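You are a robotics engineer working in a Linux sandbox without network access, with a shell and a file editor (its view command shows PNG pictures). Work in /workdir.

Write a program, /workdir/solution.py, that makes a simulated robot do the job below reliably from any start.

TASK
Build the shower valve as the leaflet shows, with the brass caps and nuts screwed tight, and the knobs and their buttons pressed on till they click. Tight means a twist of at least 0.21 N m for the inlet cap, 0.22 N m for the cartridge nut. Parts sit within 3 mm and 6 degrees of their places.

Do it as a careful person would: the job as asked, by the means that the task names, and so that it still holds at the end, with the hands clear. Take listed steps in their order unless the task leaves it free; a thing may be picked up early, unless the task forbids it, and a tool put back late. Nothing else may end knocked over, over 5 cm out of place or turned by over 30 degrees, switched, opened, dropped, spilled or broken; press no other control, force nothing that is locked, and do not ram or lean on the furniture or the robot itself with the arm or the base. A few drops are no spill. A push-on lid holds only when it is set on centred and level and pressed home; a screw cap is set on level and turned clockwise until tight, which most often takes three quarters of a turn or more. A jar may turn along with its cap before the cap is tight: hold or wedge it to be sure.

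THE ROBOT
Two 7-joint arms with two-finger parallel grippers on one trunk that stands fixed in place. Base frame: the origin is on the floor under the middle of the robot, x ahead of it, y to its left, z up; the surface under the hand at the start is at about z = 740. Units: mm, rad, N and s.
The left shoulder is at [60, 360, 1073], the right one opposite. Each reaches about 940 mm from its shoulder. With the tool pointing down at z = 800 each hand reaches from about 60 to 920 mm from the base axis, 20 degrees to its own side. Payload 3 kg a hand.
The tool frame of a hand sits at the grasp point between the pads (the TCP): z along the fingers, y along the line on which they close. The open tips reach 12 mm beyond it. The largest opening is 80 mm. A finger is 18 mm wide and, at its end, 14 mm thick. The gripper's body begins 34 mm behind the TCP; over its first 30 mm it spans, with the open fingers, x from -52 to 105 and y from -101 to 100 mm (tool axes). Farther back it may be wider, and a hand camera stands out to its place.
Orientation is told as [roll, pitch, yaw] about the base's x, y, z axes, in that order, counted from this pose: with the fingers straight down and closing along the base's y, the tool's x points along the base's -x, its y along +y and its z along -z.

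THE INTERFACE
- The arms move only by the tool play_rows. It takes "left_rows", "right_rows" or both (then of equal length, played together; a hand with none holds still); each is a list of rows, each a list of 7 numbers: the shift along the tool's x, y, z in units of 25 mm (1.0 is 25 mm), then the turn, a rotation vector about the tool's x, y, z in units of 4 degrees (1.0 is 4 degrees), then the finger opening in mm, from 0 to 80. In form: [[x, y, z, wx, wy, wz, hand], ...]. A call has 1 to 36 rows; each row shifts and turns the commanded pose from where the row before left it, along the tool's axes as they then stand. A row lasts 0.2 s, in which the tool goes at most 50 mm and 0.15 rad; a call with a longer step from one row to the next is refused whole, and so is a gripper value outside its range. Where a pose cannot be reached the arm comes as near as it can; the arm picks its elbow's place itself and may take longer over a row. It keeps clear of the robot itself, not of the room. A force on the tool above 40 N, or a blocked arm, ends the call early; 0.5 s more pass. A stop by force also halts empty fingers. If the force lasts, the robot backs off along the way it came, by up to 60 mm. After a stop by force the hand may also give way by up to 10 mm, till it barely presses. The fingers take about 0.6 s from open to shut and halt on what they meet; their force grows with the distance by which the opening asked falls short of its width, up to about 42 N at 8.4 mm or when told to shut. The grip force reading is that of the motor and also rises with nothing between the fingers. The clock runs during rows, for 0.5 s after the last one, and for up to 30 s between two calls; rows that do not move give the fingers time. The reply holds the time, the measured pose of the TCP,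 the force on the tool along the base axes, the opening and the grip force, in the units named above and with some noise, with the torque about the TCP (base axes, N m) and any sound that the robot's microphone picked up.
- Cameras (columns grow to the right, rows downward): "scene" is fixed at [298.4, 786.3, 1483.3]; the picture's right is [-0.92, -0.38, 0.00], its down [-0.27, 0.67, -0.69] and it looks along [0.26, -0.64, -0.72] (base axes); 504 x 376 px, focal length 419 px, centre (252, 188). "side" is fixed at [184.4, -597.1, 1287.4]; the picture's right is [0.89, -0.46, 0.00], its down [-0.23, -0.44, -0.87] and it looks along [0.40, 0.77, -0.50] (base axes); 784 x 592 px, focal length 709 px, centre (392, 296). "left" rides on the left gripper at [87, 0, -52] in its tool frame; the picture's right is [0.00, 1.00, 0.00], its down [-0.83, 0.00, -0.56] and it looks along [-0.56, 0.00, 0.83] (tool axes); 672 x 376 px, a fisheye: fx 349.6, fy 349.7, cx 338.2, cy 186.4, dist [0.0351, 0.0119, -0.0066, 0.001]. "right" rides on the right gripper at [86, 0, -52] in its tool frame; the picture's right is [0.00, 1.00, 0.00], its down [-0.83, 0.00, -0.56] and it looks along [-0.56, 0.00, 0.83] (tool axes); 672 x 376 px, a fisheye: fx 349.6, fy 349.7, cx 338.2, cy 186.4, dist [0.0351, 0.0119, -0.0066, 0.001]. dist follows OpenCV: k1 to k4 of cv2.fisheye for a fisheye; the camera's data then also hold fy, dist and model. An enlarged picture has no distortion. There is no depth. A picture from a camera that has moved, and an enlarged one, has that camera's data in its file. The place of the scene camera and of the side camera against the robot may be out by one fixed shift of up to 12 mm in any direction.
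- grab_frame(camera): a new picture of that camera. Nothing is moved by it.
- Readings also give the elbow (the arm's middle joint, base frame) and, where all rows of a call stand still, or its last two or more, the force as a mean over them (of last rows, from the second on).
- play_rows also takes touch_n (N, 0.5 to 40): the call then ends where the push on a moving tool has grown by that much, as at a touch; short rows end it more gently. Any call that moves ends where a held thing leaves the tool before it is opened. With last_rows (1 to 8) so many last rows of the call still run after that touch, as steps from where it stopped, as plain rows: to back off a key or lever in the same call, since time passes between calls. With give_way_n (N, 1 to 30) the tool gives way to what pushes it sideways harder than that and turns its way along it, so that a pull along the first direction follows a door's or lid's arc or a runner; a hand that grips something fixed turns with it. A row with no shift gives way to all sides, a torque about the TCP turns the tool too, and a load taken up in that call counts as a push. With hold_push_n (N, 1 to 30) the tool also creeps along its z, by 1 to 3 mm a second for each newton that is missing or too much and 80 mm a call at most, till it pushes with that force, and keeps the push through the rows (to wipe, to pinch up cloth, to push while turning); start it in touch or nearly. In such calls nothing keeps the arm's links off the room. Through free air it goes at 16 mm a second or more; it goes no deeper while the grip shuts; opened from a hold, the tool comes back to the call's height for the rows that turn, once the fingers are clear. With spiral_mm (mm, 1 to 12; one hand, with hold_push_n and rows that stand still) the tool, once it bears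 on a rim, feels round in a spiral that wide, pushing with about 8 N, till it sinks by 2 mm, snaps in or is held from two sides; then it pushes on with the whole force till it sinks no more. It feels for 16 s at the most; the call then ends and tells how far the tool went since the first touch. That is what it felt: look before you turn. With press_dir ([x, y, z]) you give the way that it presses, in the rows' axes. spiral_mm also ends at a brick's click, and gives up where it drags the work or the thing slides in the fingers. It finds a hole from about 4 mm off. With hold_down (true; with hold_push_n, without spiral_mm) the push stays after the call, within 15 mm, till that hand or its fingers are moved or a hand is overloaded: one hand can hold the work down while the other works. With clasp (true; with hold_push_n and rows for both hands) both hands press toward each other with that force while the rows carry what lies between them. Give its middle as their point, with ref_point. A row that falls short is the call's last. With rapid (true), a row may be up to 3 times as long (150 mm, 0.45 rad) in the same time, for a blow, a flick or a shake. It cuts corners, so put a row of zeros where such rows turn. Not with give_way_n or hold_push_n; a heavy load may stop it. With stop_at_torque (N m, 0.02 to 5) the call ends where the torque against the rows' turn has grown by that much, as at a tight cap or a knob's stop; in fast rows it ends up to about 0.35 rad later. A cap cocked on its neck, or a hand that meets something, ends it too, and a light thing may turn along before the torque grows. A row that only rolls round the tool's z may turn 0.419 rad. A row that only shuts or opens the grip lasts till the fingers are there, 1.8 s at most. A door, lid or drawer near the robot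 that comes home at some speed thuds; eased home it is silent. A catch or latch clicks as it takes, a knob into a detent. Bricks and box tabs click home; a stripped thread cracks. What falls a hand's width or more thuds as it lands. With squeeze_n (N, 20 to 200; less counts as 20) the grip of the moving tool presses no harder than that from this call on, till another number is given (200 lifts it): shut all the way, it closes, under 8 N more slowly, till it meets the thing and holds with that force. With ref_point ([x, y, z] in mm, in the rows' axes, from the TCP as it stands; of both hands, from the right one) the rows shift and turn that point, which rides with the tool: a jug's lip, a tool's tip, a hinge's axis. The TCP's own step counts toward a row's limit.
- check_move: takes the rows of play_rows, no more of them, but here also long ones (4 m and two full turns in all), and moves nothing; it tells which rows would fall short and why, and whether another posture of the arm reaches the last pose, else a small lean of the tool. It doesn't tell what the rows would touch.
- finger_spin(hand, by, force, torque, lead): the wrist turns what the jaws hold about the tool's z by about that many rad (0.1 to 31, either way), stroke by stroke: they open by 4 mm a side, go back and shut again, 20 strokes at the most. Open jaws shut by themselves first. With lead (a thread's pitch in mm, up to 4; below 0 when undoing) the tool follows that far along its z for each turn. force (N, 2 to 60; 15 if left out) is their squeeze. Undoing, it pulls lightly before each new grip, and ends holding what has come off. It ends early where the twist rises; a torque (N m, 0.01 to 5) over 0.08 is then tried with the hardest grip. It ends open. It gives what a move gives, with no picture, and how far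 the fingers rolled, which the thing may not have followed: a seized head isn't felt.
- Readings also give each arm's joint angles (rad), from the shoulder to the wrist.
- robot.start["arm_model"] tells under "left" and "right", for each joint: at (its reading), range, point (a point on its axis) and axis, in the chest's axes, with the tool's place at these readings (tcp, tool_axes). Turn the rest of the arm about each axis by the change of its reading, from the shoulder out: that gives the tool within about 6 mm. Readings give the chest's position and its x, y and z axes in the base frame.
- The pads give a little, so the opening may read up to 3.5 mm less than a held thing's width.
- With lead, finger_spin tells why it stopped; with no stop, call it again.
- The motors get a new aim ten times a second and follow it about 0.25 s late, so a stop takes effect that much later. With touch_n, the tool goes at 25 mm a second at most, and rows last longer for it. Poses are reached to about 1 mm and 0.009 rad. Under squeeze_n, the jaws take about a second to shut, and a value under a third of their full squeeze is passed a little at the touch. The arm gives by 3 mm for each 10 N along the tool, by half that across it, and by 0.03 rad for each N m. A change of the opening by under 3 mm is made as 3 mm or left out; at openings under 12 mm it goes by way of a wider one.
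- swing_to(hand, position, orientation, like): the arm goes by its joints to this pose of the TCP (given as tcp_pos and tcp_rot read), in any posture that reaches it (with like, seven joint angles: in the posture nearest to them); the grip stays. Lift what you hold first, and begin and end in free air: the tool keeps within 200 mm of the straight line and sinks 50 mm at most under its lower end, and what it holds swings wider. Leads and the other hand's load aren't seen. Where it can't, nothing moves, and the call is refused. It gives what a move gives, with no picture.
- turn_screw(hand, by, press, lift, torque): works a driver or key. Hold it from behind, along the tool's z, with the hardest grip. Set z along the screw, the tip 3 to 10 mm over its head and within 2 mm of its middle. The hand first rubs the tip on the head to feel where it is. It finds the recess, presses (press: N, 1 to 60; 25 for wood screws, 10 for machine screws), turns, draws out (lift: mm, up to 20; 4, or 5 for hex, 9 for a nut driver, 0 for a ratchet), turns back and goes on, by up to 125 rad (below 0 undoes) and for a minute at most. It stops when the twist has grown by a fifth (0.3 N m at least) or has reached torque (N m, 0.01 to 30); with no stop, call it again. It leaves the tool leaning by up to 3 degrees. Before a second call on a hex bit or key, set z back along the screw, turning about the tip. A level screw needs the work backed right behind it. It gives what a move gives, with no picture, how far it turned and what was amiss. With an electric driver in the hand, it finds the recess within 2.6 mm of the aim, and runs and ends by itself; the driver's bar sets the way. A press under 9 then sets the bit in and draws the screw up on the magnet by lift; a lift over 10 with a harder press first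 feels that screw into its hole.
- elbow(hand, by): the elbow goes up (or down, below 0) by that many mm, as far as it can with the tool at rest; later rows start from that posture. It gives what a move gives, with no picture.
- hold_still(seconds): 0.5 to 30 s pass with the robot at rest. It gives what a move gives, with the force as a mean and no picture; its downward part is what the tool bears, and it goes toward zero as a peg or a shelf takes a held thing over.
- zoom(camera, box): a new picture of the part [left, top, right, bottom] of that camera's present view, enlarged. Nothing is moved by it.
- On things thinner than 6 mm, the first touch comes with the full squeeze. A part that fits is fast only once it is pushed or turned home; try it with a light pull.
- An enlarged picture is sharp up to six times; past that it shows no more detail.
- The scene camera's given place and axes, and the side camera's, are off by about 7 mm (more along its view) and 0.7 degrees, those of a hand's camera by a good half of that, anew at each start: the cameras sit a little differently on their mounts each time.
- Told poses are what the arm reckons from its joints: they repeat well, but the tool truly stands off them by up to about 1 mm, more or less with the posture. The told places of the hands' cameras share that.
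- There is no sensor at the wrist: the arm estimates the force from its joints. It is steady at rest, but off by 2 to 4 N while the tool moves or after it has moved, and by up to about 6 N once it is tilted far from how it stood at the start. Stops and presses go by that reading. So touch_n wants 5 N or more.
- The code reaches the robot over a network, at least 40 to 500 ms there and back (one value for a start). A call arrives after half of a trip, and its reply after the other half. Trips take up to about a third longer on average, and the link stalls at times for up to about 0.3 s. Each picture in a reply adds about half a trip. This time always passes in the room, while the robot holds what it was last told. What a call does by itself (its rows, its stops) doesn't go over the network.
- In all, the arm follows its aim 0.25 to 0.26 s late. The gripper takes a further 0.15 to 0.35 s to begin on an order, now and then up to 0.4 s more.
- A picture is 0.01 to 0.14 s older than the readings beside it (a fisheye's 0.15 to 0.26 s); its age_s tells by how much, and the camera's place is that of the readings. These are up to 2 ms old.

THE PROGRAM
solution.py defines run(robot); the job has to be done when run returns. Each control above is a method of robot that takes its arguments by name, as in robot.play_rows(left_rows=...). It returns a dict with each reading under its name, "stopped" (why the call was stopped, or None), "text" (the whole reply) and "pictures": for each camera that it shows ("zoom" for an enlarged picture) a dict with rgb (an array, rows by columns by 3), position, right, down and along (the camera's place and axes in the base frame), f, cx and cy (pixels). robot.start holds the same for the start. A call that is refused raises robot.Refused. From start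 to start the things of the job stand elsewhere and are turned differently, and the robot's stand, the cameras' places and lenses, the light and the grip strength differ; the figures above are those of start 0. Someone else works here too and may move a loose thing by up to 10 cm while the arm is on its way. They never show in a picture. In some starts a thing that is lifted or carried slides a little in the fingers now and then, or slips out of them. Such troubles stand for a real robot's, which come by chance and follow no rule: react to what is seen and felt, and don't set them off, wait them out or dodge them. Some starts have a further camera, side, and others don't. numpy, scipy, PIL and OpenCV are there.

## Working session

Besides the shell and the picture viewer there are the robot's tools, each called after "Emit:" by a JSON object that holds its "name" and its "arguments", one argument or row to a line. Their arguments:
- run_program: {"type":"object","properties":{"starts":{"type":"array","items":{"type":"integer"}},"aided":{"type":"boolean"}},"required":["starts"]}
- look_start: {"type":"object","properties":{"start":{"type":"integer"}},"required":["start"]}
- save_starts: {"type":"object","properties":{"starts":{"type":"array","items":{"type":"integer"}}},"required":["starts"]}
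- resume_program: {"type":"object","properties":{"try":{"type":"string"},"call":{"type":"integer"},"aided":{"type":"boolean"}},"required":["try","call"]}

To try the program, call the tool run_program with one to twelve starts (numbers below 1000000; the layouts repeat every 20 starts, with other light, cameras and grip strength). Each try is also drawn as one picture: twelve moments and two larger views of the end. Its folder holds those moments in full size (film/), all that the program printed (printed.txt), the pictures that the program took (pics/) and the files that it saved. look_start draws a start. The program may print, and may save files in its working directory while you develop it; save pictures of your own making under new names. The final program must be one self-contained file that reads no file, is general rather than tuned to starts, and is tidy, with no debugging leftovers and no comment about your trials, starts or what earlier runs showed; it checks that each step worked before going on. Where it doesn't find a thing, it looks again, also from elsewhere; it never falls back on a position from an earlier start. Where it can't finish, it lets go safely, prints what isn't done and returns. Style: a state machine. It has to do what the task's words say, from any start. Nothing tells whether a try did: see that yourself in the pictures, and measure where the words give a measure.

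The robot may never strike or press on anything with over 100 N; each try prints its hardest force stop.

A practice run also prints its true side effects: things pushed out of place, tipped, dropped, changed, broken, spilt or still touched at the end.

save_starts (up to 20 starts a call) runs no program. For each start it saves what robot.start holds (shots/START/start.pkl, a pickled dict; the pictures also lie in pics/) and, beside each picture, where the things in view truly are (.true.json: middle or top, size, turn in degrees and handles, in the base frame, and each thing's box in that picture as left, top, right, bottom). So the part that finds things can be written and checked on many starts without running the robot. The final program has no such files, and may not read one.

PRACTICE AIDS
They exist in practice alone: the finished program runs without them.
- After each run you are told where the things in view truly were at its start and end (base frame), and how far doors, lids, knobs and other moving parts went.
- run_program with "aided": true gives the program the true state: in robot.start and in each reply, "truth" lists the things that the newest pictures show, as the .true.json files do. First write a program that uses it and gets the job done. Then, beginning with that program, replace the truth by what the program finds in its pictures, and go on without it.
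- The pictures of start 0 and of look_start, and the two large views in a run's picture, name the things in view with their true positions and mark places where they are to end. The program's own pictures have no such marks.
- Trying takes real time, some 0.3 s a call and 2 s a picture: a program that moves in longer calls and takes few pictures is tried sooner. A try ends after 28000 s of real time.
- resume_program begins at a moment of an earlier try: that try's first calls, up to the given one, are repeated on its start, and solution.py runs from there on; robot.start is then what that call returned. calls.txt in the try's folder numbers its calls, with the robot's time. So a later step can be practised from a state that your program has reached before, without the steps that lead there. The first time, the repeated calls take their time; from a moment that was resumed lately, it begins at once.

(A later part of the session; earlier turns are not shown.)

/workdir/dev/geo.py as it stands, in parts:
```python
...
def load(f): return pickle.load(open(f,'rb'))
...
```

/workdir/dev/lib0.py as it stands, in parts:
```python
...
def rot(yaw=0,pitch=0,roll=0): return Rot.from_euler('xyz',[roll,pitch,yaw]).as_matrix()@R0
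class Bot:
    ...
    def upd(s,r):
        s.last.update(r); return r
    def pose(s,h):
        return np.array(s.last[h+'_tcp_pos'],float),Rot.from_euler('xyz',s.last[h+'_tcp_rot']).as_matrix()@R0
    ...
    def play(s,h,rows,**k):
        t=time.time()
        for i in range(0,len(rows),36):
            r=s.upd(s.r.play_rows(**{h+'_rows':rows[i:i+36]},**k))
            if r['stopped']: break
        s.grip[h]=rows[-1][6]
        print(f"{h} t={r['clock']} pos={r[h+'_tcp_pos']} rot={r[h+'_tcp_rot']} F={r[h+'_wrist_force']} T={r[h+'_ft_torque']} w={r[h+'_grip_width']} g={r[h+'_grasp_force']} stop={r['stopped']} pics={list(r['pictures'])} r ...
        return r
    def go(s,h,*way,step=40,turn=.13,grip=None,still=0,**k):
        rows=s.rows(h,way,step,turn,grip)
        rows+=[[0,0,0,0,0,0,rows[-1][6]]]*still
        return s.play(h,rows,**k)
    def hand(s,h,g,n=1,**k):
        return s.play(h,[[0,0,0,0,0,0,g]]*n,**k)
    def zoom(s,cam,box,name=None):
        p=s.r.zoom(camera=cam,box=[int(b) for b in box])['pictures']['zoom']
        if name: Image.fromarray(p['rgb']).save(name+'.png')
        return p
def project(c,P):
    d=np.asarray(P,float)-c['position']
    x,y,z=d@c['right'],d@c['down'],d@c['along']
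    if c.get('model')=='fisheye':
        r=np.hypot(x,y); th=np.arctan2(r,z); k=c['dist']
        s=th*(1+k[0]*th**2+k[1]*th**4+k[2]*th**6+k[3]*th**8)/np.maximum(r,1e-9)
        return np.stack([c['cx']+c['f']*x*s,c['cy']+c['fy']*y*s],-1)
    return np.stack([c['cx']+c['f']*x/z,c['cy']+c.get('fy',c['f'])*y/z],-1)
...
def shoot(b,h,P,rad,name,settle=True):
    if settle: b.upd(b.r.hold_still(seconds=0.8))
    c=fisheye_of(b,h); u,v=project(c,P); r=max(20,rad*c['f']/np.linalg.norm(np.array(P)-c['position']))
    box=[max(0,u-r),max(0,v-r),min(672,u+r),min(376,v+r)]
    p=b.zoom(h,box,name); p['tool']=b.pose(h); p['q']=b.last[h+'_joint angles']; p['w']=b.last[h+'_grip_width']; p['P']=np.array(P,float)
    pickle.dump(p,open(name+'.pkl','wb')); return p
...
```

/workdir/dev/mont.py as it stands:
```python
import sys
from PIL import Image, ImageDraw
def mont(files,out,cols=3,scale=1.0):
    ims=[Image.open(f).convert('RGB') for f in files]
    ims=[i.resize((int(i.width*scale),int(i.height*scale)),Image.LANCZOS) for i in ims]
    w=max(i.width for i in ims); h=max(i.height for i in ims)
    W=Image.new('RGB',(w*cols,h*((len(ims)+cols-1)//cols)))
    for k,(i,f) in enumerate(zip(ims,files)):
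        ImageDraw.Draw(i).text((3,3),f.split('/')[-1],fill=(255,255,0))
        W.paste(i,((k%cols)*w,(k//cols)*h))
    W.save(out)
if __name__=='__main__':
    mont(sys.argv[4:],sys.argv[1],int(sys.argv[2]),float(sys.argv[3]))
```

View /workdir/pics/a.png

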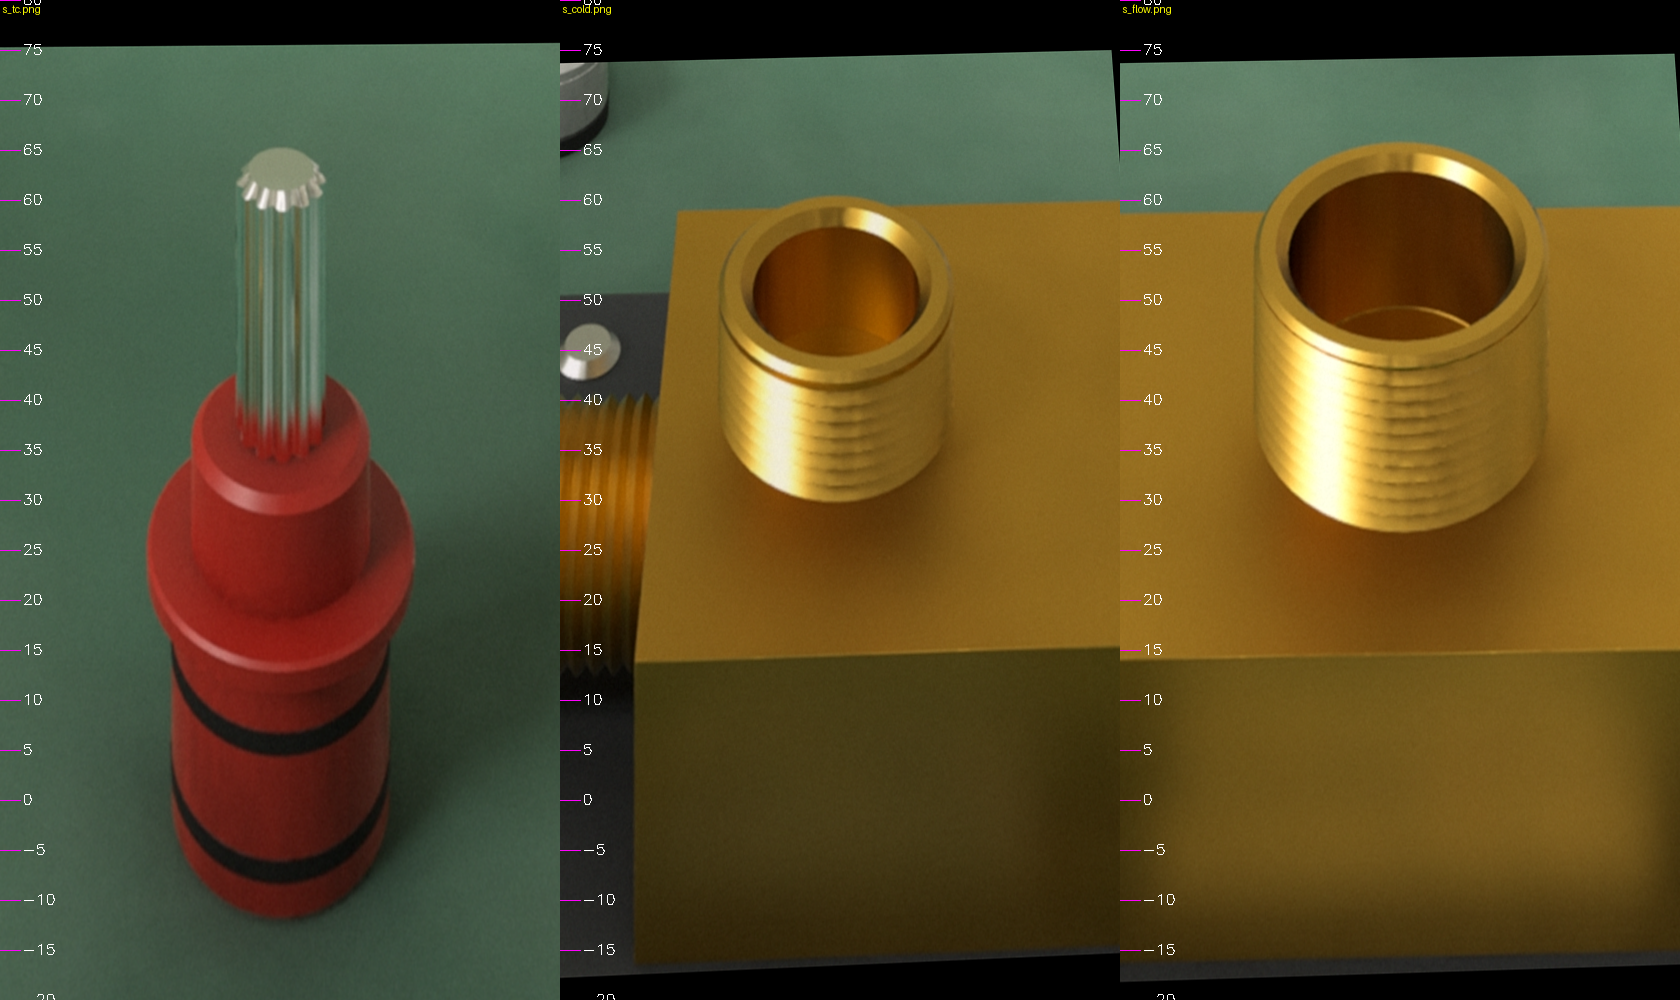

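```bash
cd /workdir; cat > dev/e3.py <<'E'
def run(robot):
    b=Bot(robot); h='right'
    b.go('left',((400,480,1050),rot()))
    rng=np.random.default_rng(0)
    def err(p,R):
        q,Q=b.pose(h); return np.round(q-p,1),np.round(Rot.from_matrix(Q@R.T).as_rotvec()*1000)
    b.go(h,((480,-250,900),rot()))
    for k,yaw in enumerate((0,1.57)):
        b.go(h,((480,-250,900),rot(yaw)))
        for cam in('side',):
            c=robot.start['pictures'][cam]; u,v=project(c,[480,-250,950]); p=b.zoom(cam,[u-150,v-120,u+150,v+120],f'hand{k}'); p['tool']=b.pose(h); pickle.dump(p,open(f'hand{k}.pkl','wb'))
    for t in range(4):
        p=np.array([480,-100,880.])+rng.uniform(-40,40,3); R=rot(rng.uniform(-.5,1.5))
        b.go(h,(p,R)); print('  E',*err(p,R))
        b.upd(robot.hold_still(seconds=1)); print('  E hold',*err(p,R))
        for i in range(4):
            b.go(h,(p,R),still=2*(t%2)); print('  E corr',*err(p,R))
        for i in range(3):
            b.play(h,[[0,0,.2,0,0,0,80]]*2); p=p+[0,0,-10]; print('  E down',*err(p,R))
    p,R=b.pose(h)
    for i in range(10):
        b.play(h,[[0.008,0,0,0,0,0,80]]); print('  E step',*err(p,R))
    for i in range(10):
        b.play(h,[[-0.008,0,0,0,0,0,80]]); print('  E step',*err(p,R))
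E
cat dev/lib0.py dev/e3.py > solution.py
```

```text
(no output)
```

Emit:
{"name": "run_program", "arguments": {
  "starts": [1],
  "aided": true
}}

```text
start 1: the program ran to its end; ended at 69 s after 62 calls; force stops 0; side effects: none; picture: runs/006_start1/film.png
truly, at the start (base frame, mm): check valve middle [552.0, 359.0, 750.0], turned -109.0 degrees; gauze strainer middle [419.0, 411.0, 747.0], turned 30.0 degrees; check valve middle [417.0, -254.0, 750.0], turned 114.0 degrees; gauze strainer middle [582.0, -144.0, 747.0], turned -61.0 degrees; thermostat cartridge middle [634.0, -177.0, 772.0], turned 103.0 degrees; chrome sleeve middle [427.0, 205.0, 760.0], turned 53.0 degrees; flow cartridge middle [624.0, 37.0, 772.0], turned 92.0 degrees; chrome sleeve middle [469.0, -358.0, 760.0], turned -172.0 degrees; trim plate middle [615.0, 200.0, 754.0], turned -90.0 degrees; stop ring middle [346.0, -245.0, 745.0], turned -19.0 degrees; inlet cap middle [358.0, 130.0, 753.0], turned 93.0 degrees; inlet cap middle [355.0, -57.0, 753.0], turned -169.0 degrees; cartridge nut middle [340.0, 0.0, 748.0], turned 6.0 degrees; black knob middle [526.0, 163.0, 753.0], turned -6.0 degrees; red knob button middle [347.0, -322.0, 748.0], turned -130.0 degrees; cartridge nut middle [578.0, -212.0, 748.0], turned -107.0 degrees
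truly, at the end (base frame, mm): check valve middle [552.0, 359.0, 750.0], turned -109.0 degrees; gauze strainer middle [419.0, 411.0, 747.0], turned 30.0 degrees; check valve middle [417.0, -254.0, 750.0], turned 114.0 degrees; gauze strainer middle [582.0, -144.0, 747.0], turned -61.0 degrees; thermostat cartridge middle [634.0, -177.0, 772.0], turned 103.0 degrees; chrome sleeve middle [427.0, 205.0, 760.0], turned 53.0 degrees; flow cartridge middle [624.0, 37.0, 772.0], turned 92.0 degrees; chrome sleeve middle [469.0, -358.0, 760.0], turned -172.0 degrees; trim plate middle [615.0, 200.0, 754.0], turned -90.0 degrees; stop ring middle [346.0, -245.0, 745.0], turned -19.0 degrees; inlet cap middle [358.0, 130.0, 753.0], turned 93.0 degrees; inlet cap middle [355.0, -57.0, 753.0], turned -169.0 degrees; cartridge nut middle [340.0, 0.0, 748.0], turned 6.0 degrees; black knob middle [526.0, 163.0, 753.0], turned -6.0 degrees; red knob button middle [347.0, -322.0, 748.0], turned -130.0 degrees; cartridge nut middle [578.0, -212.0, 748.0], turned -107.0 degrees
04, -0.12] w=80.0 g=0.1 stop=None pics=[] real=0.4
  E step [-1.4 -0.1  0.2] [0. 0. 0.]
right t=59.6 pos=[507.2, -136.9, 868.3] rot=[0.002, 0.005, -0.148] F=[2.0, -1.0, 0.1] T=[0.02, 0.03, -0.11] w=80.0 g=0.1 stop=None pics=[] real=0.5
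  E step [-1.4 -0.1  0.2] [0. 0. 0.]
right t=60.4 pos=[506.5, -136.0, 868.3] rot=[0.002, 0.005, -0.15] F=[2.1, -1.1, 0.1] T=[0.0, 0.07, -0.17] w=80.0 g=0.0 stop=None pics=[] real=0.4
  E step [-2.1  0.8  0.2] [-0. -0. -2.]
right t=61.2 pos=[506.5, -136.1, 868.4] rot=[0.002, 0.005, -0.148] F=[2.1, -1.0, 0.1] T=[0.02, 0.08, -0.18] w=80.0 g=0.0 stop=None pics=[] real=0.3
  E step [-2.1  0.7  0.3] [0. 0. 0.]
right t=62.0 pos=[506.5, -136.1, 868.3] rot=[0.002, 0.005, -0.148] F=[2.1, -1.1, 0.1] T=[0.01, 0.07, -0.18] w=80.0 g=0.1 stop=None pics=[] real=0.3
  E step [-2.1  0.7  0.2] [0. 0. 0.]
right t=62.7 pos=[506.5, -136.1, 868.3] rot=[0.002, 0.005, -0.148] F=[2.1, -1.2, 0.1] T=[0.03, 0.08, -0.19] w=80.0 g=0.1 stop=None pics=[] real=0.3
  E step [-2.1  0.7  0.2] [0. 0. 0.]
right t=63.5 pos=[507.2, -136.7, 868.4] rot=[0.002, 0.005, -0.148] F=[1.9, -0.7, -0.2] T=[-0.07, 0.13, -0.22] w=80.0 g=0.1 stop=None pics=[] real=0.4
  E step [-1.4  0.1  0.3] [0. 0. 0.]
right t=64.3 pos=[507.2, -136.7, 868.4] rot=[0.002, 0.005, -0.148] F=[1.9, -0.6, -0.2] T=[-0.08, 0.12, -0.2] w=80.0 g=0.0 stop=None pics=[] real=0.4
  E step [-1.4  0.1  0.3] [0. 0. 0.]
right t=65.1 pos=[507.2, -136.7, 868.4] rot=[0.002, 0.005, -0.148] F=[2.0, -0.7, -0.2] T=[-0.09, 0.12, -0.2] w=80.0 g=0.1 stop=None pics=[] real=0.5
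  E step [-1.4  0.1  0.3] [0. 0. 0.]
right t=65.8 pos=[507.2, -136.7, 868.4] rot=[0.002, 0.005, -0.148] F=[2.0, -0.7, -0.2] T=[-0.09, 0.12, -0.2] w=80.0 g=0.0 stop=None pics=[] real=0.3
  E step [-1.4  0.1  0.3] [0. 0. 0.]
right t=66.6 pos=[507.2, -136.7, 868.4] rot=[0.002, 0.005, -0.148] F=[2.0, -0.7, -0.2] T=[-0.1, 0.12, -0.2] w=80.0 g=0.1 stop=None pics=[] real=0.3
  E step [-1.4  0.1  0.3] [0. 0. 0.]
right t=67.4 pos=[507.2, -136.7, 868.4] rot=[0.002, 0.005, -0.148] F=[2.0, -0.7, -0.2] T=[-0.09, 0.13, -0.21] w=80.0 g=0.0 stop=None pics=[] real=0.3
  E step [-1.4  0.1  0.3] [0. 0. 0.]
right t=68.2 pos=[509.1, -136.9, 868.4] rot=[0.002, 0.005, -0.148] F=[2.1, -0.5, -0.3] T=[0.06, 0.06, -0.13] w=80.0 g=0.0 stop=None pics=[] real=0.3
  E step [ 0.5 -0.1  0.3] [0. 0. 0.]
right t=69.0 pos=[509.0, -136.8, 868.6] rot=[0.002, 0.005, -0.148] F=[2.1, -0.5, -0.4] T=[0.06, 0.06, -0.11] w=80.0 g=0.1 stop=None pics=[] real=0.3
  E step [0.4 0.  0.5] [0. 0. 0.]
```

```bash
cd /workdir; d=$(ls -d runs/* | tail -1); grep "  E" $d/printed.txt;  python3 dev/mont.py pics/a.png 2 1 $d/hand*.png
```

```text
  E [ 0.3  0.1 -0.8] [ 0.  0. -4.]
  E hold [ 0.3  0.1 -0.8] [ 0.  0. -2.]
  E corr [-0.4  0.6  0.5] [ 0.  0. -2.]
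  E corr [ 0.3 -0.7 -0.1] [ 0.  0. -2.]
  E corr [ 0.1 -0.5 -0.2] [0. 0. 6.]
  E corr [-0.7  0.4 -0.1] [ 0.  0. -3.]
  E down [-0.7  0.7 -0.5] [ 0.  0. -3.]
  E down [-0.8  0.9 -0.3] [ 0.  0. -3.]
  E down [-0.6  1.2  0. ] [ 0.  0. -3.]
  E [-0.2 -0.4 -0.9] [-1. -5.  4.]
  E hold [-0.1 -0.6 -0.8] [-0. -6. -1.]
  E corr [ 0.2  0.1 -0. ] [-2.  8. -1.]
  E corr [0.  0.1 0.1] [ 0. -6. -1.]
  E corr [ 0.1 -0.  -0. ] [6. 1. 8.]
  E corr [ 0.   0.2 -0. ] [-6. -0. -1.]
  E down [-0.4 -0.3 -0.3] [-7.  2. -1.]
  E down [-0.3 -0.5 -0.2] [-7.  2. -1.]
  E down [-0.2 -0.   0.2] [-6.  0. -1.]
  E [ 0.2 -0.7 -0.3] [ 5.  3. -4.]
  E hold [ 0.4 -0.6 -0.5] [ 5.  3. -0.]
  E corr [-0.6  0.2  0.7] [-1. -4. -1.]
  E corr [-0.1  0.4  0.4] [-6.  1. -0.]
  E corr [ 0.4 -0.7 -1. ] [ 8.  2. -0.]
  E corr [-0.3  0.1  0.2] [ 0. -4. -1.]
  E down [-0.5  0.3  0.3] [-5.  1. -1.]
  E down [-0.1  0.1  0.5] [-5.  1. -1.]
  E down [-0.2  0.3  0.3] [-5.  1. -1.]
  E [0.3 0.  0.5] [-2. -2.  4.]
  E hold [0.2 0.2 0.2] [-4. -1.  1.]
  E corr [ 0.  -0.6 -0.1] [ 9. -1. -0.]
  E corr [-0.1  0.7 -0.1] [-3. -2. -0.]
  E corr [-0.1 -0.9  0.2] [-3. -2. -0.]
  E corr [0.  0.8 0. ] [3. 5. 1.]
  E down [0.  0.6 0.2] [3. 5. 1.]
  E down [0.3 0.5 0. ] [3. 5. 1.]
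  E down [ 0.   0.5 -0.3] [3. 5. 1.]
  E step [0.  0.1 0.2] [0. 0. 0.]
  E step [0.1 0.1 0.2] [0. 0. 0.]
  E step [0.  0.1 0.2] [0. 0. 0.]
  E step [-1.4  0.   0.3] [0. 0. 0.]
  E step [-1.4 -0.1  0.2] [0. 0. 0.]
  E step [-1.4 -0.1  0.2] [0. 0. 0.]
  E step [-1.4 -0.1  0.2] [0. 0. 0.]
  E step [-1.4 -0.1  0.2] [0. 0. 0.]
  E step [-2.1  0.8  0.2] [-0. -0. -2.]
  E step [-2.1  0.7  0.3] [0. 0. 0.]
  E step [-2.1  0.7  0.2] [0. 0. 0.]
  E step [-2.1  0.7  0.2] [0. 0. 0.]
  E step [-1.4  0.1  0.3] [0. 0. 0.]
  E step [-1.4  0.1  0.3] [0. 0. 0.]
  E step [-1.4  0.1  0.3] [0. 0. 0.]
  E step [-1.4  0.1  0.3] [0. 0. 0.]
  E step [-1.4  0.1  0.3] [0. 0. 0.]
  E step [-1.4  0.1  0.3] [0. 0. 0.]
  E step [ 0.5 -0.1  0.3] [0. 0. 0.]
  E step [0.4 0.  0.5] [0. 0. 0.]
```

View /workdir/pics/a.png

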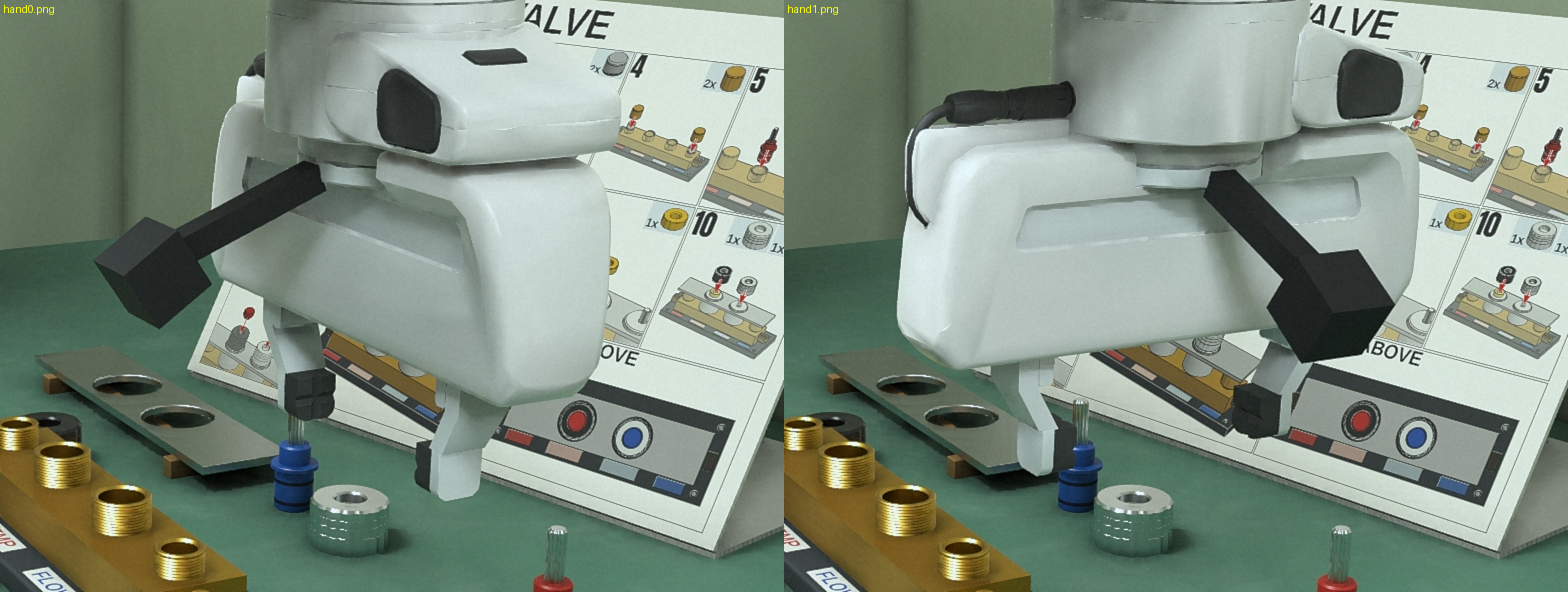

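```bash
cd /workdir; cat >> dev/lib0.py <<'E'
class Bot2(Bot):
    """tracks the commanded pose"""
    def __init__(s,robot):
        super().__init__(robot); s.cmd={}
        if 'left_tcp_pos' not in s.last: s.upd(robot.hold_still(seconds=.5))
        for h in('left','right'): s.cmd[h]=s.meas(h)
    def meas(s,h): return Bot.pose(s,h)
    def rows(s,h,way,step=40,turn=.13,grip=None):
        s.pose=lambda h:s.cmd[h]
        rows=Bot.rows(s,h,way,step,turn,grip); del s.pose
        Q=[w[1] for w in way if w[1] is not None]
        s.cmd[h]=(np.array(way[-1][0],float),Q[-1] if Q else s.cmd[h][1]); return rows
    def play(s,h,rows,**k):
        r=Bot.play(s,h,rows,**k)
        extra=[l for l in r['text'].split('\n') if not l.startswith(('left','right','chest','clock'))]
        if extra: print('     >>',k,extra)
        if r['stopped'] or 'hold_push_n' in k: s.cmd[h]=s.meas(h)
        return r
    def tell(s,name):
        r=s.r.grab_frame(camera='scene')
        print('   TRUTH',[(t['name'],t['centre'],t['tilt'],t['yaw'],t['foot_top_z']) for t in r['truth'] if name in t['name']])
    def pick(s,h,xy,tip,dia,yaw=0,hi=860,**k):
        p=s.cmd[h][0]
        s.go(h,((p[0],p[1],max(p[2],hi)),None),((*xy,hi),rot(yaw)),grip=min(80,dia+16))
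        s.go(h,((*xy,740+tip+12.2),rot(yaw)),step=20,still=2)
        s.hand(h,0,**k)
        s.go(h,((*xy,hi),None),step=20)
    def over(s,h,xy,z,yaw=0,hi=860):
        s.go(h,((*xy,hi),rot(yaw)),((*xy,z),rot(yaw)),step=25,still=2)
    def down(s,h,z,f=8,step=2):
        p=s.cmd[h][0]; return s.go(h,((p[0],p[1],z),None),step=step,touch_n=f)
    def up(s,h,z,**k):
        p=s.cmd[h][0]; return s.go(h,((p[0],p[1],z),None),step=15,**k)
    def push(s,h,f,n=10,**k):
        return s.play(h,[[0,0,0,0,0,0,s.grip[h]]]*n,hold_push_n=f,**k)
    def snap(s,h,name,P=None,rad=35):
        p,R=s.meas(h); shoot(s,h,p+R@[0,0,15] if P is None else P,rad,name)
    def side(s,P,name,r=65):
        c=s.r.start['pictures'].get('side') or pickle.load(open('/workdir/shots/1/start.pkl','rb'))['pictures']['side']
        u,v=project(c,P); s.zoom('side',[u-r,v-r*.75,u+r,v+r*.75],name)
E
cat > dev/e4.py <<'E'
def run(robot):
    b=Bot2(robot); h='right'
    b.go('left',((400,480,1050),rot()))
    C=(479.6,-96.6)
    b.pick(h,(416.5,-253.5),13,16); b.snap(h,'a0')
    b.over(h,C,791+25.2+4); b.snap(h,'a1')
    b.down(h,803.5); b.side((*C,795),'a2'); b.tell('check')
    b.hand(h,30); b.up(h,840); b.snap(h,'a3',(*C,795)); b.tell('check')
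    b.hand(h,0); b.down(h,800); b.push(h,12); b.tell('check');b.push(h,25); b.tell('check'); b.up(h,850); b.hand(h,60); b.snap(h,'a4',(*C,795))
    b.pick(h,(582,-144.1),4,22); b.snap(h,'b0')
    b.over(h,C,791+16.2+16); b.snap(h,'b1')
    b.down(h,803.5); b.side((*C,795),'b2'); b.tell('gauze')
    b.push(h,12); b.tell('gauze');b.push(h,25); b.tell('gauze')
    b.hand(h,36); b.up(h,850); b.snap(h,'b3',(*C,795)); b.tell('gauze')
    b.pick(h,(355,-56.1),11,31); b.snap(h,'c0')
    b.over(h,C,806+23.2+5); b.snap(h,'c1')
    b.down(h,800); b.side((*C,795),'c2'); b.tell('inlet')
E
cat dev/lib0.py dev/e4.py > solution.py; cat > dev/last.sh <<'E'
d=$(ls -d /workdir/runs/* | tail -1); echo $d
E
chmod +x dev/last.sh
```

```text
(no output)
```

Emit:
{"name": "run_program", "arguments": {
  "starts": [1],
  "aided": true
}}

```text
start 1: the program ran to its end; ended at 81 s after 61 calls; force stops 1, the hardest at 72 N; side effects: hk inlet cap1 is still touched; picture: runs/007_start1/film.png
truly, at the start (base frame, mm): check valve middle [552.0, 359.0, 750.0], turned -109.0 degrees; gauze strainer middle [419.0, 411.0, 747.0], turned 30.0 degrees; check valve middle [417.0, -254.0, 750.0], turned 114.0 degrees; gauze strainer middle [582.0, -144.0, 747.0], turned -61.0 degrees; thermostat cartridge middle [634.0, -177.0, 772.0], turned 103.0 degrees; chrome sleeve middle [427.0, 205.0, 760.0], turned 53.0 degrees; flow cartridge middle [624.0, 37.0, 772.0], turned 92.0 degrees; chrome sleeve middle [469.0, -358.0, 760.0], turned -172.0 degrees; trim plate middle [615.0, 200.0, 754.0], turned -90.0 degrees; stop ring middle [346.0, -245.0, 745.0], turned -19.0 degrees; inlet cap middle [358.0, 130.0, 753.0], turned 93.0 degrees; inlet cap middle [355.0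, -57.0, 753.0], turned -169.0 degrees; cartridge nut middle [340.0, 0.0, 748.0], turned 6.0 degrees; black knob middle [526.0, 163.0, 753.0], turned -6.0 degrees; red knob button middle [347.0, -322.0, 748.0], turned -130.0 degrees; cartridge nut middle [578.0, -212.0, 748.0], turned -107.0 degrees
truly, at the end (base frame, mm): check valve middle [552.0, 359.0, 750.0], turned -109.0 degrees; gauze strainer middle [419.0, 411.0, 747.0], turned 30.0 degrees; check valve middle [418.0, -181.0, 750.0], turned 118.0 degrees; gauze strainer middle [481.0, -95.0, 800.0], turned -61.0 degrees; thermostat cartridge middle [634.0, -177.0, 772.0], turned 103.0 degrees; chrome sleeve middle [427.0, 205.0, 760.0], turned 53.0 degrees; flow cartridge middle [624.0, 37.0, 772.0], turned 92.0 degrees; chrome sleeve middle [469.0, -358.0, 760.0], turned -172.0 degrees; trim plate middle [615.0, 200.0, 754.0], turned -90.0 degrees; stop ring middle [346.0, -245.0, 745.0], turned -19.0 degrees; inlet cap middle [358.0, 130.0, 753.0], turned 93.0 degrees; inlet cap middle [481.0, -97.0, 805.0], turned -169.0 degrees; cartridge nut middle [340.0, 0.0, 748.0], turned 6.0 degrees; black knob middle [526.0, 163.0, 753.0], turned -6.0 degrees; red knob button middle [347.0, -322.0, 748.0], turned -130.0 degrees; cartridge nut middle [578.0, -212.0, 748.0], turned -107.0 degrees
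, -3.5, 22.8] T=[-0.01, 0.29, -0.1] w=21.2 g=27.3 stop=None pics=[] real=2.9
     >> {'hold_push_n': 25} ['stops so far: 1, the hardest at 72 N']
   TRUTH [('gauze strainer', [419.0, 411.0, 747.0], 0, 30.0, [740.0, 755.0]), ('gauze strainer', [481.0, -96.0, 800.0], 0, -61.0, [792.0, 807.0])]
right t=62.0 pos=[480.5, -96.0, 804.4] rot=[-0.005, 0.0, -0.002] F=[2.1, -1.1, -1.0] T=[0.21, 0.19, -0.07] w=36.1 g=0.1 stop=None pics=[] real=1.4
     >> {} ['stops so far: 1, the hardest at 72 N']
right t=63.3 pos=[479.9, -96.4, 839.7] rot=[-0.005, 0.0, -0.002] F=[0.9, -0.7, -0.4] T=[-0.11, 0.0, -0.13] w=36.1 g=0.0 stop=None pics=[] real=0.5
     >> {} ['stops so far: 1, the hardest at 72 N']
   TRUTH [('gauze strainer', [419.0, 411.0, 747.0], 0, 30.0, [740.0, 755.0]), ('gauze strainer', [481.0, -95.0, 800.0], 0, -61.0, [792.0, 807.0])]
right t=66.8 pos=[354.0, -56.5, 849.8] rot=[0.002, -0.002, 0.002] F=[2.3, -0.8, 0.2] T=[0.14, 0.26, 0.18] w=47.2 g=0.1 stop=None pics=[] real=0.6
     >> {} ['stops so far: 1, the hardest at 72 N']
right t=68.8 pos=[354.1, -56.4, 753.0] rot=[0.003, 0.0, 0.004] F=[1.6, -1.9, 0.4] T=[0.33, 0.17, -0.01] w=47.2 g=0.1 stop=None pics=[] real=0.7
     >> {} ['stops so far: 1, the hardest at 72 N']
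right t=70.0 pos=[354.0, -56.6, 752.9] rot=[0.003, 0.0, 0.004] F=[1.4, -2.2, 0.3] T=[0.33, 0.14, -0.02] w=30.4 g=27.1 stop=None pics=[] real=0.7
     >> {} ['stops so far: 1, the hardest at 72 N']
right t=71.6 pos=[353.8, -57.3, 850.0] rot=[0.002, 0.002, 0.004] F=[0.8, -0.7, -2.2] T=[0.06, -0.01, -0.22] w=30.4 g=27.0 stop=None pics=[] real=1.2
     >> {} ['stops so far: 1, the hardest at 72 N']
right t=75.9 pos=[479.3, -96.8, 824.0] rot=[0.003, 0.0, 0.004] F=[1.0, -0.9, -1.1] T=[0.07, 0.09, -0.08] w=30.4 g=26.6 stop=None pics=[] real=2.2
     >> {} ['stops so far: 1, the hardest at 72 N']
right t=80.9 pos=[479.5, -97.0, 804.2] rot=[0.003, 0.0, 0.004] F=[1.8, -2.5, -0.1] T=[0.28, 0.17, -0.01] w=30.4 g=26.8 stop=stopped in row 13 (right hand): the force on the tool changed by as much as was asked; the commanded pose now lies on the row's line, as far along as the tool got pics=[] real=2.8
     >> {'touch_n': 8} ['stops so far: 1, the hardest at 72 N', "stopped in row 13 (right hand): the force on the tool changed by as much as was asked; the commanded pose now lies on the row's line, as far along as the tool got"]
   TRUTH [('inlet cap', [358.0, 130.0, 753.0], 0, 93.0, [740.0, 767.0]), ('inlet cap', [481.0, -97.0, 805.0], 0, -169.0, [791.0, 818.0])]
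```

```bash
cd /workdir; d=$(dev/last.sh); cut -c1-330 $d/printed.txt | sed 's/ pics=.*//'; python3 dev/mont.py pics/a.png 4 0.5 $d/[abc]?.png
```

```text
left t=2.2 pos=[399.1, 480.5, 1050.2] rot=[-0.004, -0.001, -0.002] F=[-1.2, 1.5, 0.8] T=[-0.14, -0.18, -0.06] w=80.0 g=0.2 stop=None
right t=5.0 pos=[415.5, -253.1, 860.0] rot=[0.002, -0.002, 0.0] F=[-0.8, 1.0, -0.6] T=[-0.07, -0.17, -0.1] w=31.9 g=0.2 stop=None
right t=6.9 pos=[416.0, -253.1, 764.9] rot=[0.0, 0.0, 0.0] F=[0.5, 0.0, -2.1] T=[-0.01, -0.02, -0.11] w=31.9 g=0.0 stop=None
right t=8.3 pos=[415.9, -253.1, 765.0] rot=[0.0, 0.0, 0.0] F=[0.5, 0.0, -2.0] T=[0.0, -0.02, -0.13] w=0.0 g=21.0 stop=None
right t=9.9 pos=[415.8, -253.3, 860.0] rot=[0.0, 0.0, 0.0] F=[1.2, -2.2, -0.6] T=[0.28, 0.04, -0.04] w=0.0 g=21.4 stop=None
right t=14.5 pos=[479.0, -96.1, 819.9] rot=[0.0, 0.0, 0.0] F=[1.2, -1.7, -1.7] T=[0.1, 0.15, -0.01] w=0.0 g=20.7 stop=None
right t=18.6 pos=[479.2, -96.2, 804.4] rot=[0.0, 0.0, 0.0] F=[0.4, -2.0, 2.0] T=[0.07, 0.07, 0.01] w=0.0 g=20.9 stop=None
   TRUTH [('check valve', [552.0, 359.0, 750.0], 0, -109.0, [740.0, 761.0]), ('check valve', [418.0, -181.0, 750.0], 0, 118.0, [740.0, 761.0])]
right t=20.8 pos=[479.1, -96.2, 804.4] rot=[0.0, 0.0, 0.0] F=[1.8, -0.9, -1.8] T=[0.1, 0.03, 0.01] w=30.0 g=0.0 stop=None
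right t=22.0 pos=[478.9, -96.3, 840.0] rot=[0.0, 0.0, 0.0] F=[1.8, -1.1, -0.1] T=[0.17, 0.04, -0.01] w=30.0 g=0.1 stop=None
   TRUTH [('check valve', [552.0, 359.0, 750.0], 0, -109.0, [740.0, 761.0]), ('check valve', [418.0, -181.0, 750.0], 0, 118.0, [740.0, 761.0])]
right t=25.0 pos=[478.8, -96.2, 839.7] rot=[0.0, 0.0, 0.0] F=[1.7, -1.1, 0.0] T=[0.17, 0.06, -0.01] w=0.0 g=21.4 stop=None
right t=29.5 pos=[479.5, -96.1, 804.4] rot=[0.0, 0.0, 0.0] F=[1.7, -1.1, 0.5] T=[0.08, 0.12, 0.08] w=0.0 g=21.4 stop=stopped in row 20 (right hand): the force on the tool changed by as much as was asked; the commanded pose now lies on the row's line, as far along as the tool got
     >> {'touch_n': 8} ["stopped in row 20 (right hand): the force on the tool changed by as much as was asked; the commanded pose now lies on the row's line, as far along as the tool got"]
right t=32.1 pos=[479.5, -96.1, 804.4] rot=[0.0, 0.0, 0.0] F=[-2.3, -3.9, 13.2] T=[0.04, 0.21, 0.09] w=0.0 g=21.0 stop=None
   TRUTH [('check valve', [552.0, 359.0, 750.0], 0, -109.0, [740.0, 761.0]), ('check valve', [418.0, -181.0, 750.0], 0, 118.0, [740.0, 761.0])]
right t=34.8 pos=[479.5, -96.1, 804.4] rot=[0.0, 0.0, 0.0] F=[-5.5, -6.1, 23.1] T=[0.02, 0.25, 0.09] w=0.0 g=21.1 stop=None
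   TRUTH [('check valve', [552.0, 359.0, 750.0], 0, -109.0, [740.0, 761.0]), ('check valve', [418.0, -181.0, 750.0], 0, 118.0, [740.0, 761.0])]
right t=36.3 pos=[479.0, -96.6, 840.6] rot=[0.0, 0.0, 0.0] F=[1.3, -1.6, -0.8] T=[0.26, 0.03, -0.15] w=0.0 g=21.1 stop=None
right t=37.7 pos=[479.0, -96.6, 840.6] rot=[0.0, 0.0, 0.0] F=[1.2, -1.6, -0.9] T=[0.23, 0.02, -0.15] w=60.2 g=0.1 stop=None
right t=40.9 pos=[582.4, -144.3, 850.2] rot=[0.0, 0.004, 0.0] F=[1.4, -0.6, -1.5] T=[0.24, -0.03, -0.15] w=38.2 g=0.0 stop=None
right t=42.9 pos=[581.7, -144.6, 752.4] rot=[0.0, 0.0, 0.0] F=[1.5, -1.2, 1.1] T=[0.23, 0.11, -0.08] w=38.1 g=0.2 stop=stopped in row 8 (right hand): the force on the tool passed its limit at 72 N (the readings are from after the stop); the commanded pose is now the measured one
     >> {} ['stops so far: 1, the hardest at 72 N', 'stopped in row 8 (right hand): the force on the tool passed its limit at 72 N (the readings are from after the stop); the commanded pose is now the measured one']
right t=44.0 pos=[581.6, -144.6, 752.4] rot=[0.0, 0.0, 0.0] F=[1.9, -1.3, -0.5] T=[0.26, 0.11, -0.06] w=21.2 g=26.7 stop=None
     >> {} ['stops so far: 1, the hardest at 72 N']
right t=45.8 pos=[582.2, -144.0, 859.2] rot=[0.0, 0.001, 0.0] F=[0.1, -1.0, -1.0] T=[0.11, -0.08, 0.06] w=21.2 g=27.0 stop=None
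     >> {} ['stops so far: 1, the hardest at 72 N']
right t=50.0 pos=[479.6, -96.3, 822.6] rot=[-0.002, 0.003, 0.0] F=[1.1, -0.1, -1.7] T=[0.0, 0.0, -0.04] w=21.2 g=27.1 stop=None
     >> {} ['stops so far: 1, the hardest at 72 N']
right t=54.3 pos=[480.3, -96.2, 804.5] rot=[-0.002, 0.001, 0.0] F=[1.9, -0.8, 1.1] T=[0.17, 0.19, -0.11] w=21.2 g=26.7 stop=None
     >> {'touch_n': 8} ['stops so far: 1, the hardest at 72 N']
   TRUTH [('gauze strainer', [419.0, 411.0, 747.0], 0, 30.0, [740.0, 755.0]), ('gauze strainer', [481.0, -96.0, 800.0], 0, -61.0, [792.0, 807.0])]
right t=57.5 pos=[480.3, -96.2, 804.5] rot=[-0.002, 0.0, 0.0] F=[0.6, -1.2, 10.9] T=[0.24, 0.27, -0.12] w=21.2 g=26.9 stop=None
     >> {'hold_push_n': 12} ['stops so far: 1, the hardest at 72 N']
   TRUTH [('gauze strainer', [419.0, 411.0, 747.0], 0, 30.0, [740.0, 755.0]), ('gauze strainer', [481.0, -96.0, 800.0], 0, -61.0, [792.0, 807.0])]
right t=60.1 pos=[480.4, -96.1, 804.4] rot=[-0.003, 0.0, -0.002] F=[-3.1, -3.5, 22.8] T=[-0.01, 0.29, -0.1] w=21.2 g=27.3 stop=None
     >> {'hold_push_n': 25} ['stops so far: 1, the hardest at 72 N']
   TRUTH [('gauze strainer', [419.0, 411.0, 747.0], 0, 30.0, [740.0, 755.0]), ('gauze strainer', [481.0, -96.0, 800.0], 0, -61.0, [792.0, 807.0])]
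right t=62.0 pos=[480.5, -96.0, 804.4] rot=[-0.005, 0.0, -0.002] F=[2.1, -1.1, -1.0] T=[0.21, 0.19, -0.07] w=36.1 g=0.1 stop=None
     >> {} ['stops so far: 1, the hardest at 72 N']
right t=63.3 pos=[479.9, -96.4, 839.7] rot=[-0.005, 0.0, -0.002] F=[0.9, -0.7, -0.4] T=[-0.11, 0.0, -0.13] w=36.1 g=0.0 stop=None
     >> {} ['stops so far: 1, the hardest at 72 N']
   TRUTH [('gauze strainer', [419.0, 411.0, 747.0], 0, 30.0, [740.0, 755.0]), ('gauze strainer', [481.0, -95.0, 800.0], 0, -61.0, [792.0, 807.0])]
right t=66.8 pos=[354.0, -56.5, 849.8] rot=[0.002, -0.002, 0.002] F=[2.3, -0.8, 0.2] T=[0.14, 0.26, 0.18] w=47.2 g=0.1 stop=None
     >> {} ['stops so far: 1, the hardest at 72 N']
right t=68.8 pos=[354.1, -56.4, 753.0] rot=[0.003, 0.0, 0.004] F=[1.6, -1.9, 0.4] T=[0.33, 0.17, -0.01] w=47.2 g=0.1 stop=None
     >> {} ['stops so far: 1, the hardest at 72 N']
right t=70.0 pos=[354.0, -56.6, 752.9] rot=[0.003, 0.0, 0.004] F=[1.4, -2.2, 0.3] T=[0.33, 0.14, -0.02] w=30.4 g=27.1 stop=None
     >> {} ['stops so far: 1, the hardest at 72 N']
right t=71.6 pos=[353.8, -57.3, 850.0] rot=[0.002, 0.002, 0.004] F=[0.8, -0.7, -2.2] T=[0.06, -0.01, -0.22] w=30.4 g=27.0 stop=None
     >> {} ['stops so far: 1, the hardest at 72 N']
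right t=75.9 pos=[479.3, -96.8, 824.0] rot=[0.003, 0.0, 0.004] F=[1.0, -0.9, -1.1] T=[0.07, 0.09, -0.08] w=30.4 g=26.6 stop=None
     >> {} ['stops so far: 1, the hardest at 72 N']
right t=80.9 pos=[479.5, -97.0, 804.2] rot=[0.003, 0.0, 0.004] F=[1.8, -2.5, -0.1] T=[0.28, 0.17, -0.01] w=30.4 g=26.8 stop=stopped in row 13 (right hand): the force on the tool changed by as much as was asked; the commanded pose now lies on the row's line, as far along as the tool got
     >> {'touch_n': 8} ['stops so far: 1, the hardest at 72 N', "stopped in row 13 (right hand): the force on the tool changed by as much as was asked; the commanded pose now lies on the row's line, as far along as the tool got"]
   TRUTH [('inlet cap', [358.0, 130.0, 753.0], 0, 93.0, [740.0, 767.0]), ('inlet cap', [481.0, -97.0, 805.0], 0, -169.0, [791.0, 818.0])]
```

View /workdir/pics/a.png

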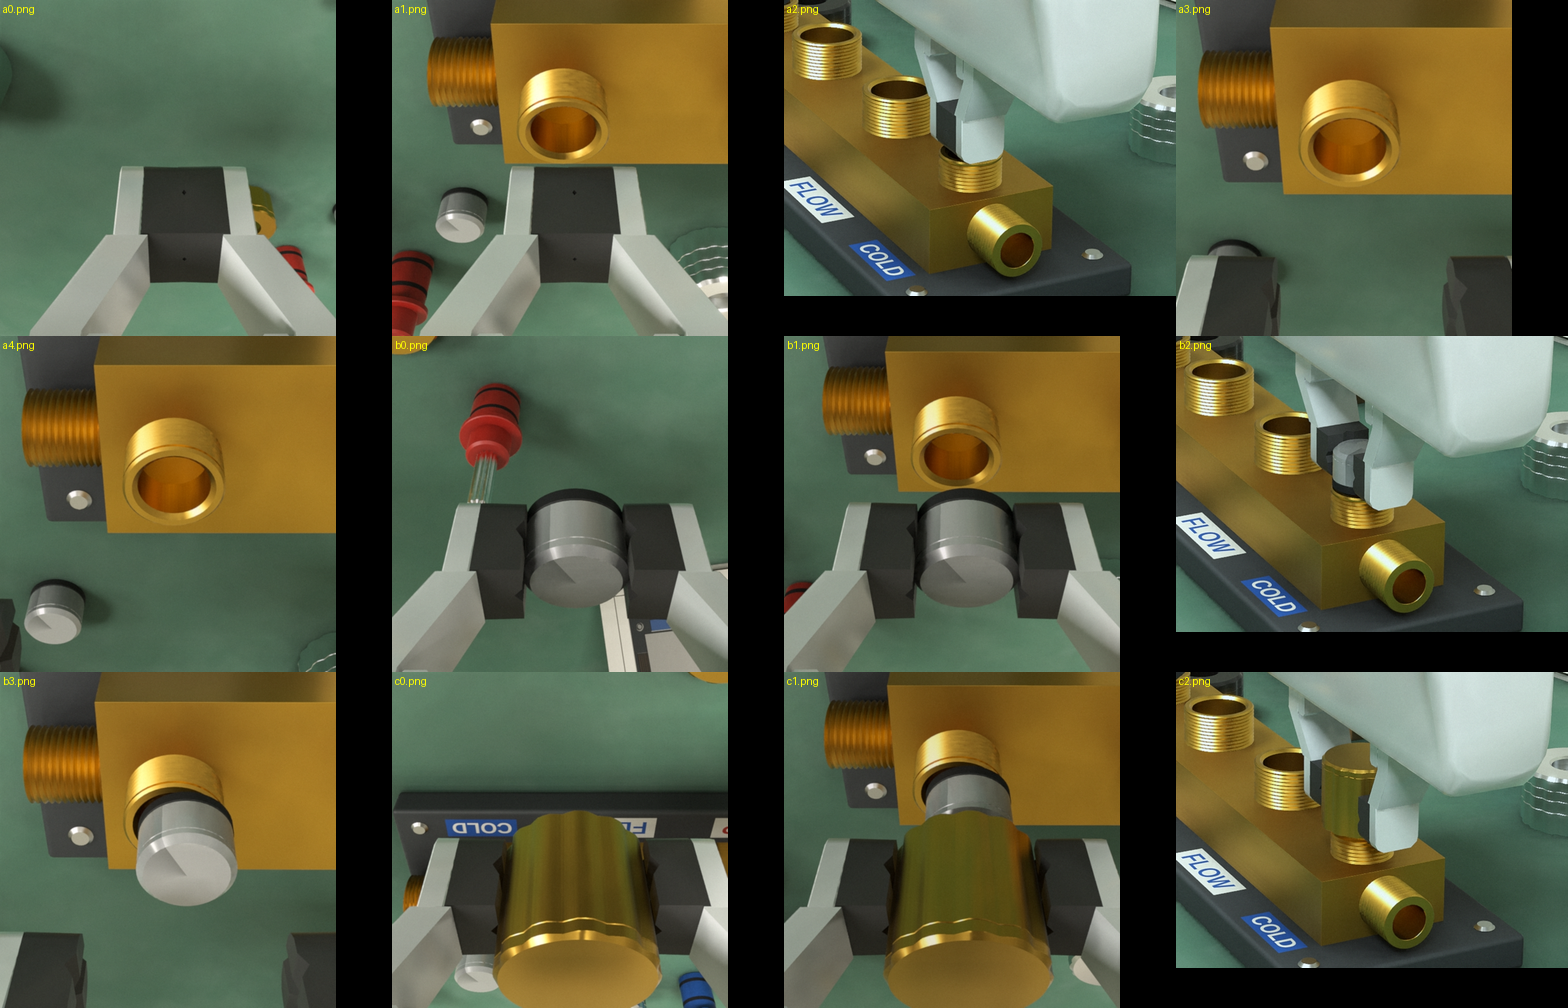

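```bash
cd /workdir; cat > dev/e5.py <<'E'
def run(robot):
    b=Bot2(robot); h='right'
    b.go('left',((400,480,1050),rot()))
    rng=np.random.default_rng(0)
    def err(tag):
        p,R=b.cmd[h]; q,Q=b.meas(h); print('  E',tag,*np.round(q-p,2),*np.round(Rot.from_matrix(Q@R.T).as_rotvec()*1000))
    for t in range(14):
        p=np.array([500,-50,900.])+rng.uniform(-1,1,3)*[100,120,0]; yaw=rng.uniform(-.5,1.5); R=rot(yaw)
        if t%4==0:
            r=b.upd(robot.swing_to(hand=h,position=list(p),orientation=[0,0,yaw],like=b.last[h+'_joint angles'])); b.cmd[h]=(p,R); err('swing'); print(r['clock'])
        else:
            b.go(h,(p,R)); err('go')
        b.go(h,(p-[0,0,30],R),step=15); err('down30')
        b.upd(robot.hold_still(seconds=1)); err('hold')
        b.go(h,(p-[0,0,35],R),step=1,touch_n=8); err('slow5')
        b.go(h,(p-[0,0,40],R),step=1,touch_n=8); err('slow10')
        b.go(h,(p-[0,0,45],R),step=2.5); err('fast15')
        b.go(h,(p,R),step=25); err('up')
E
cat dev/lib0.py dev/e5.py > solution.py
```

```text
(no output)
```

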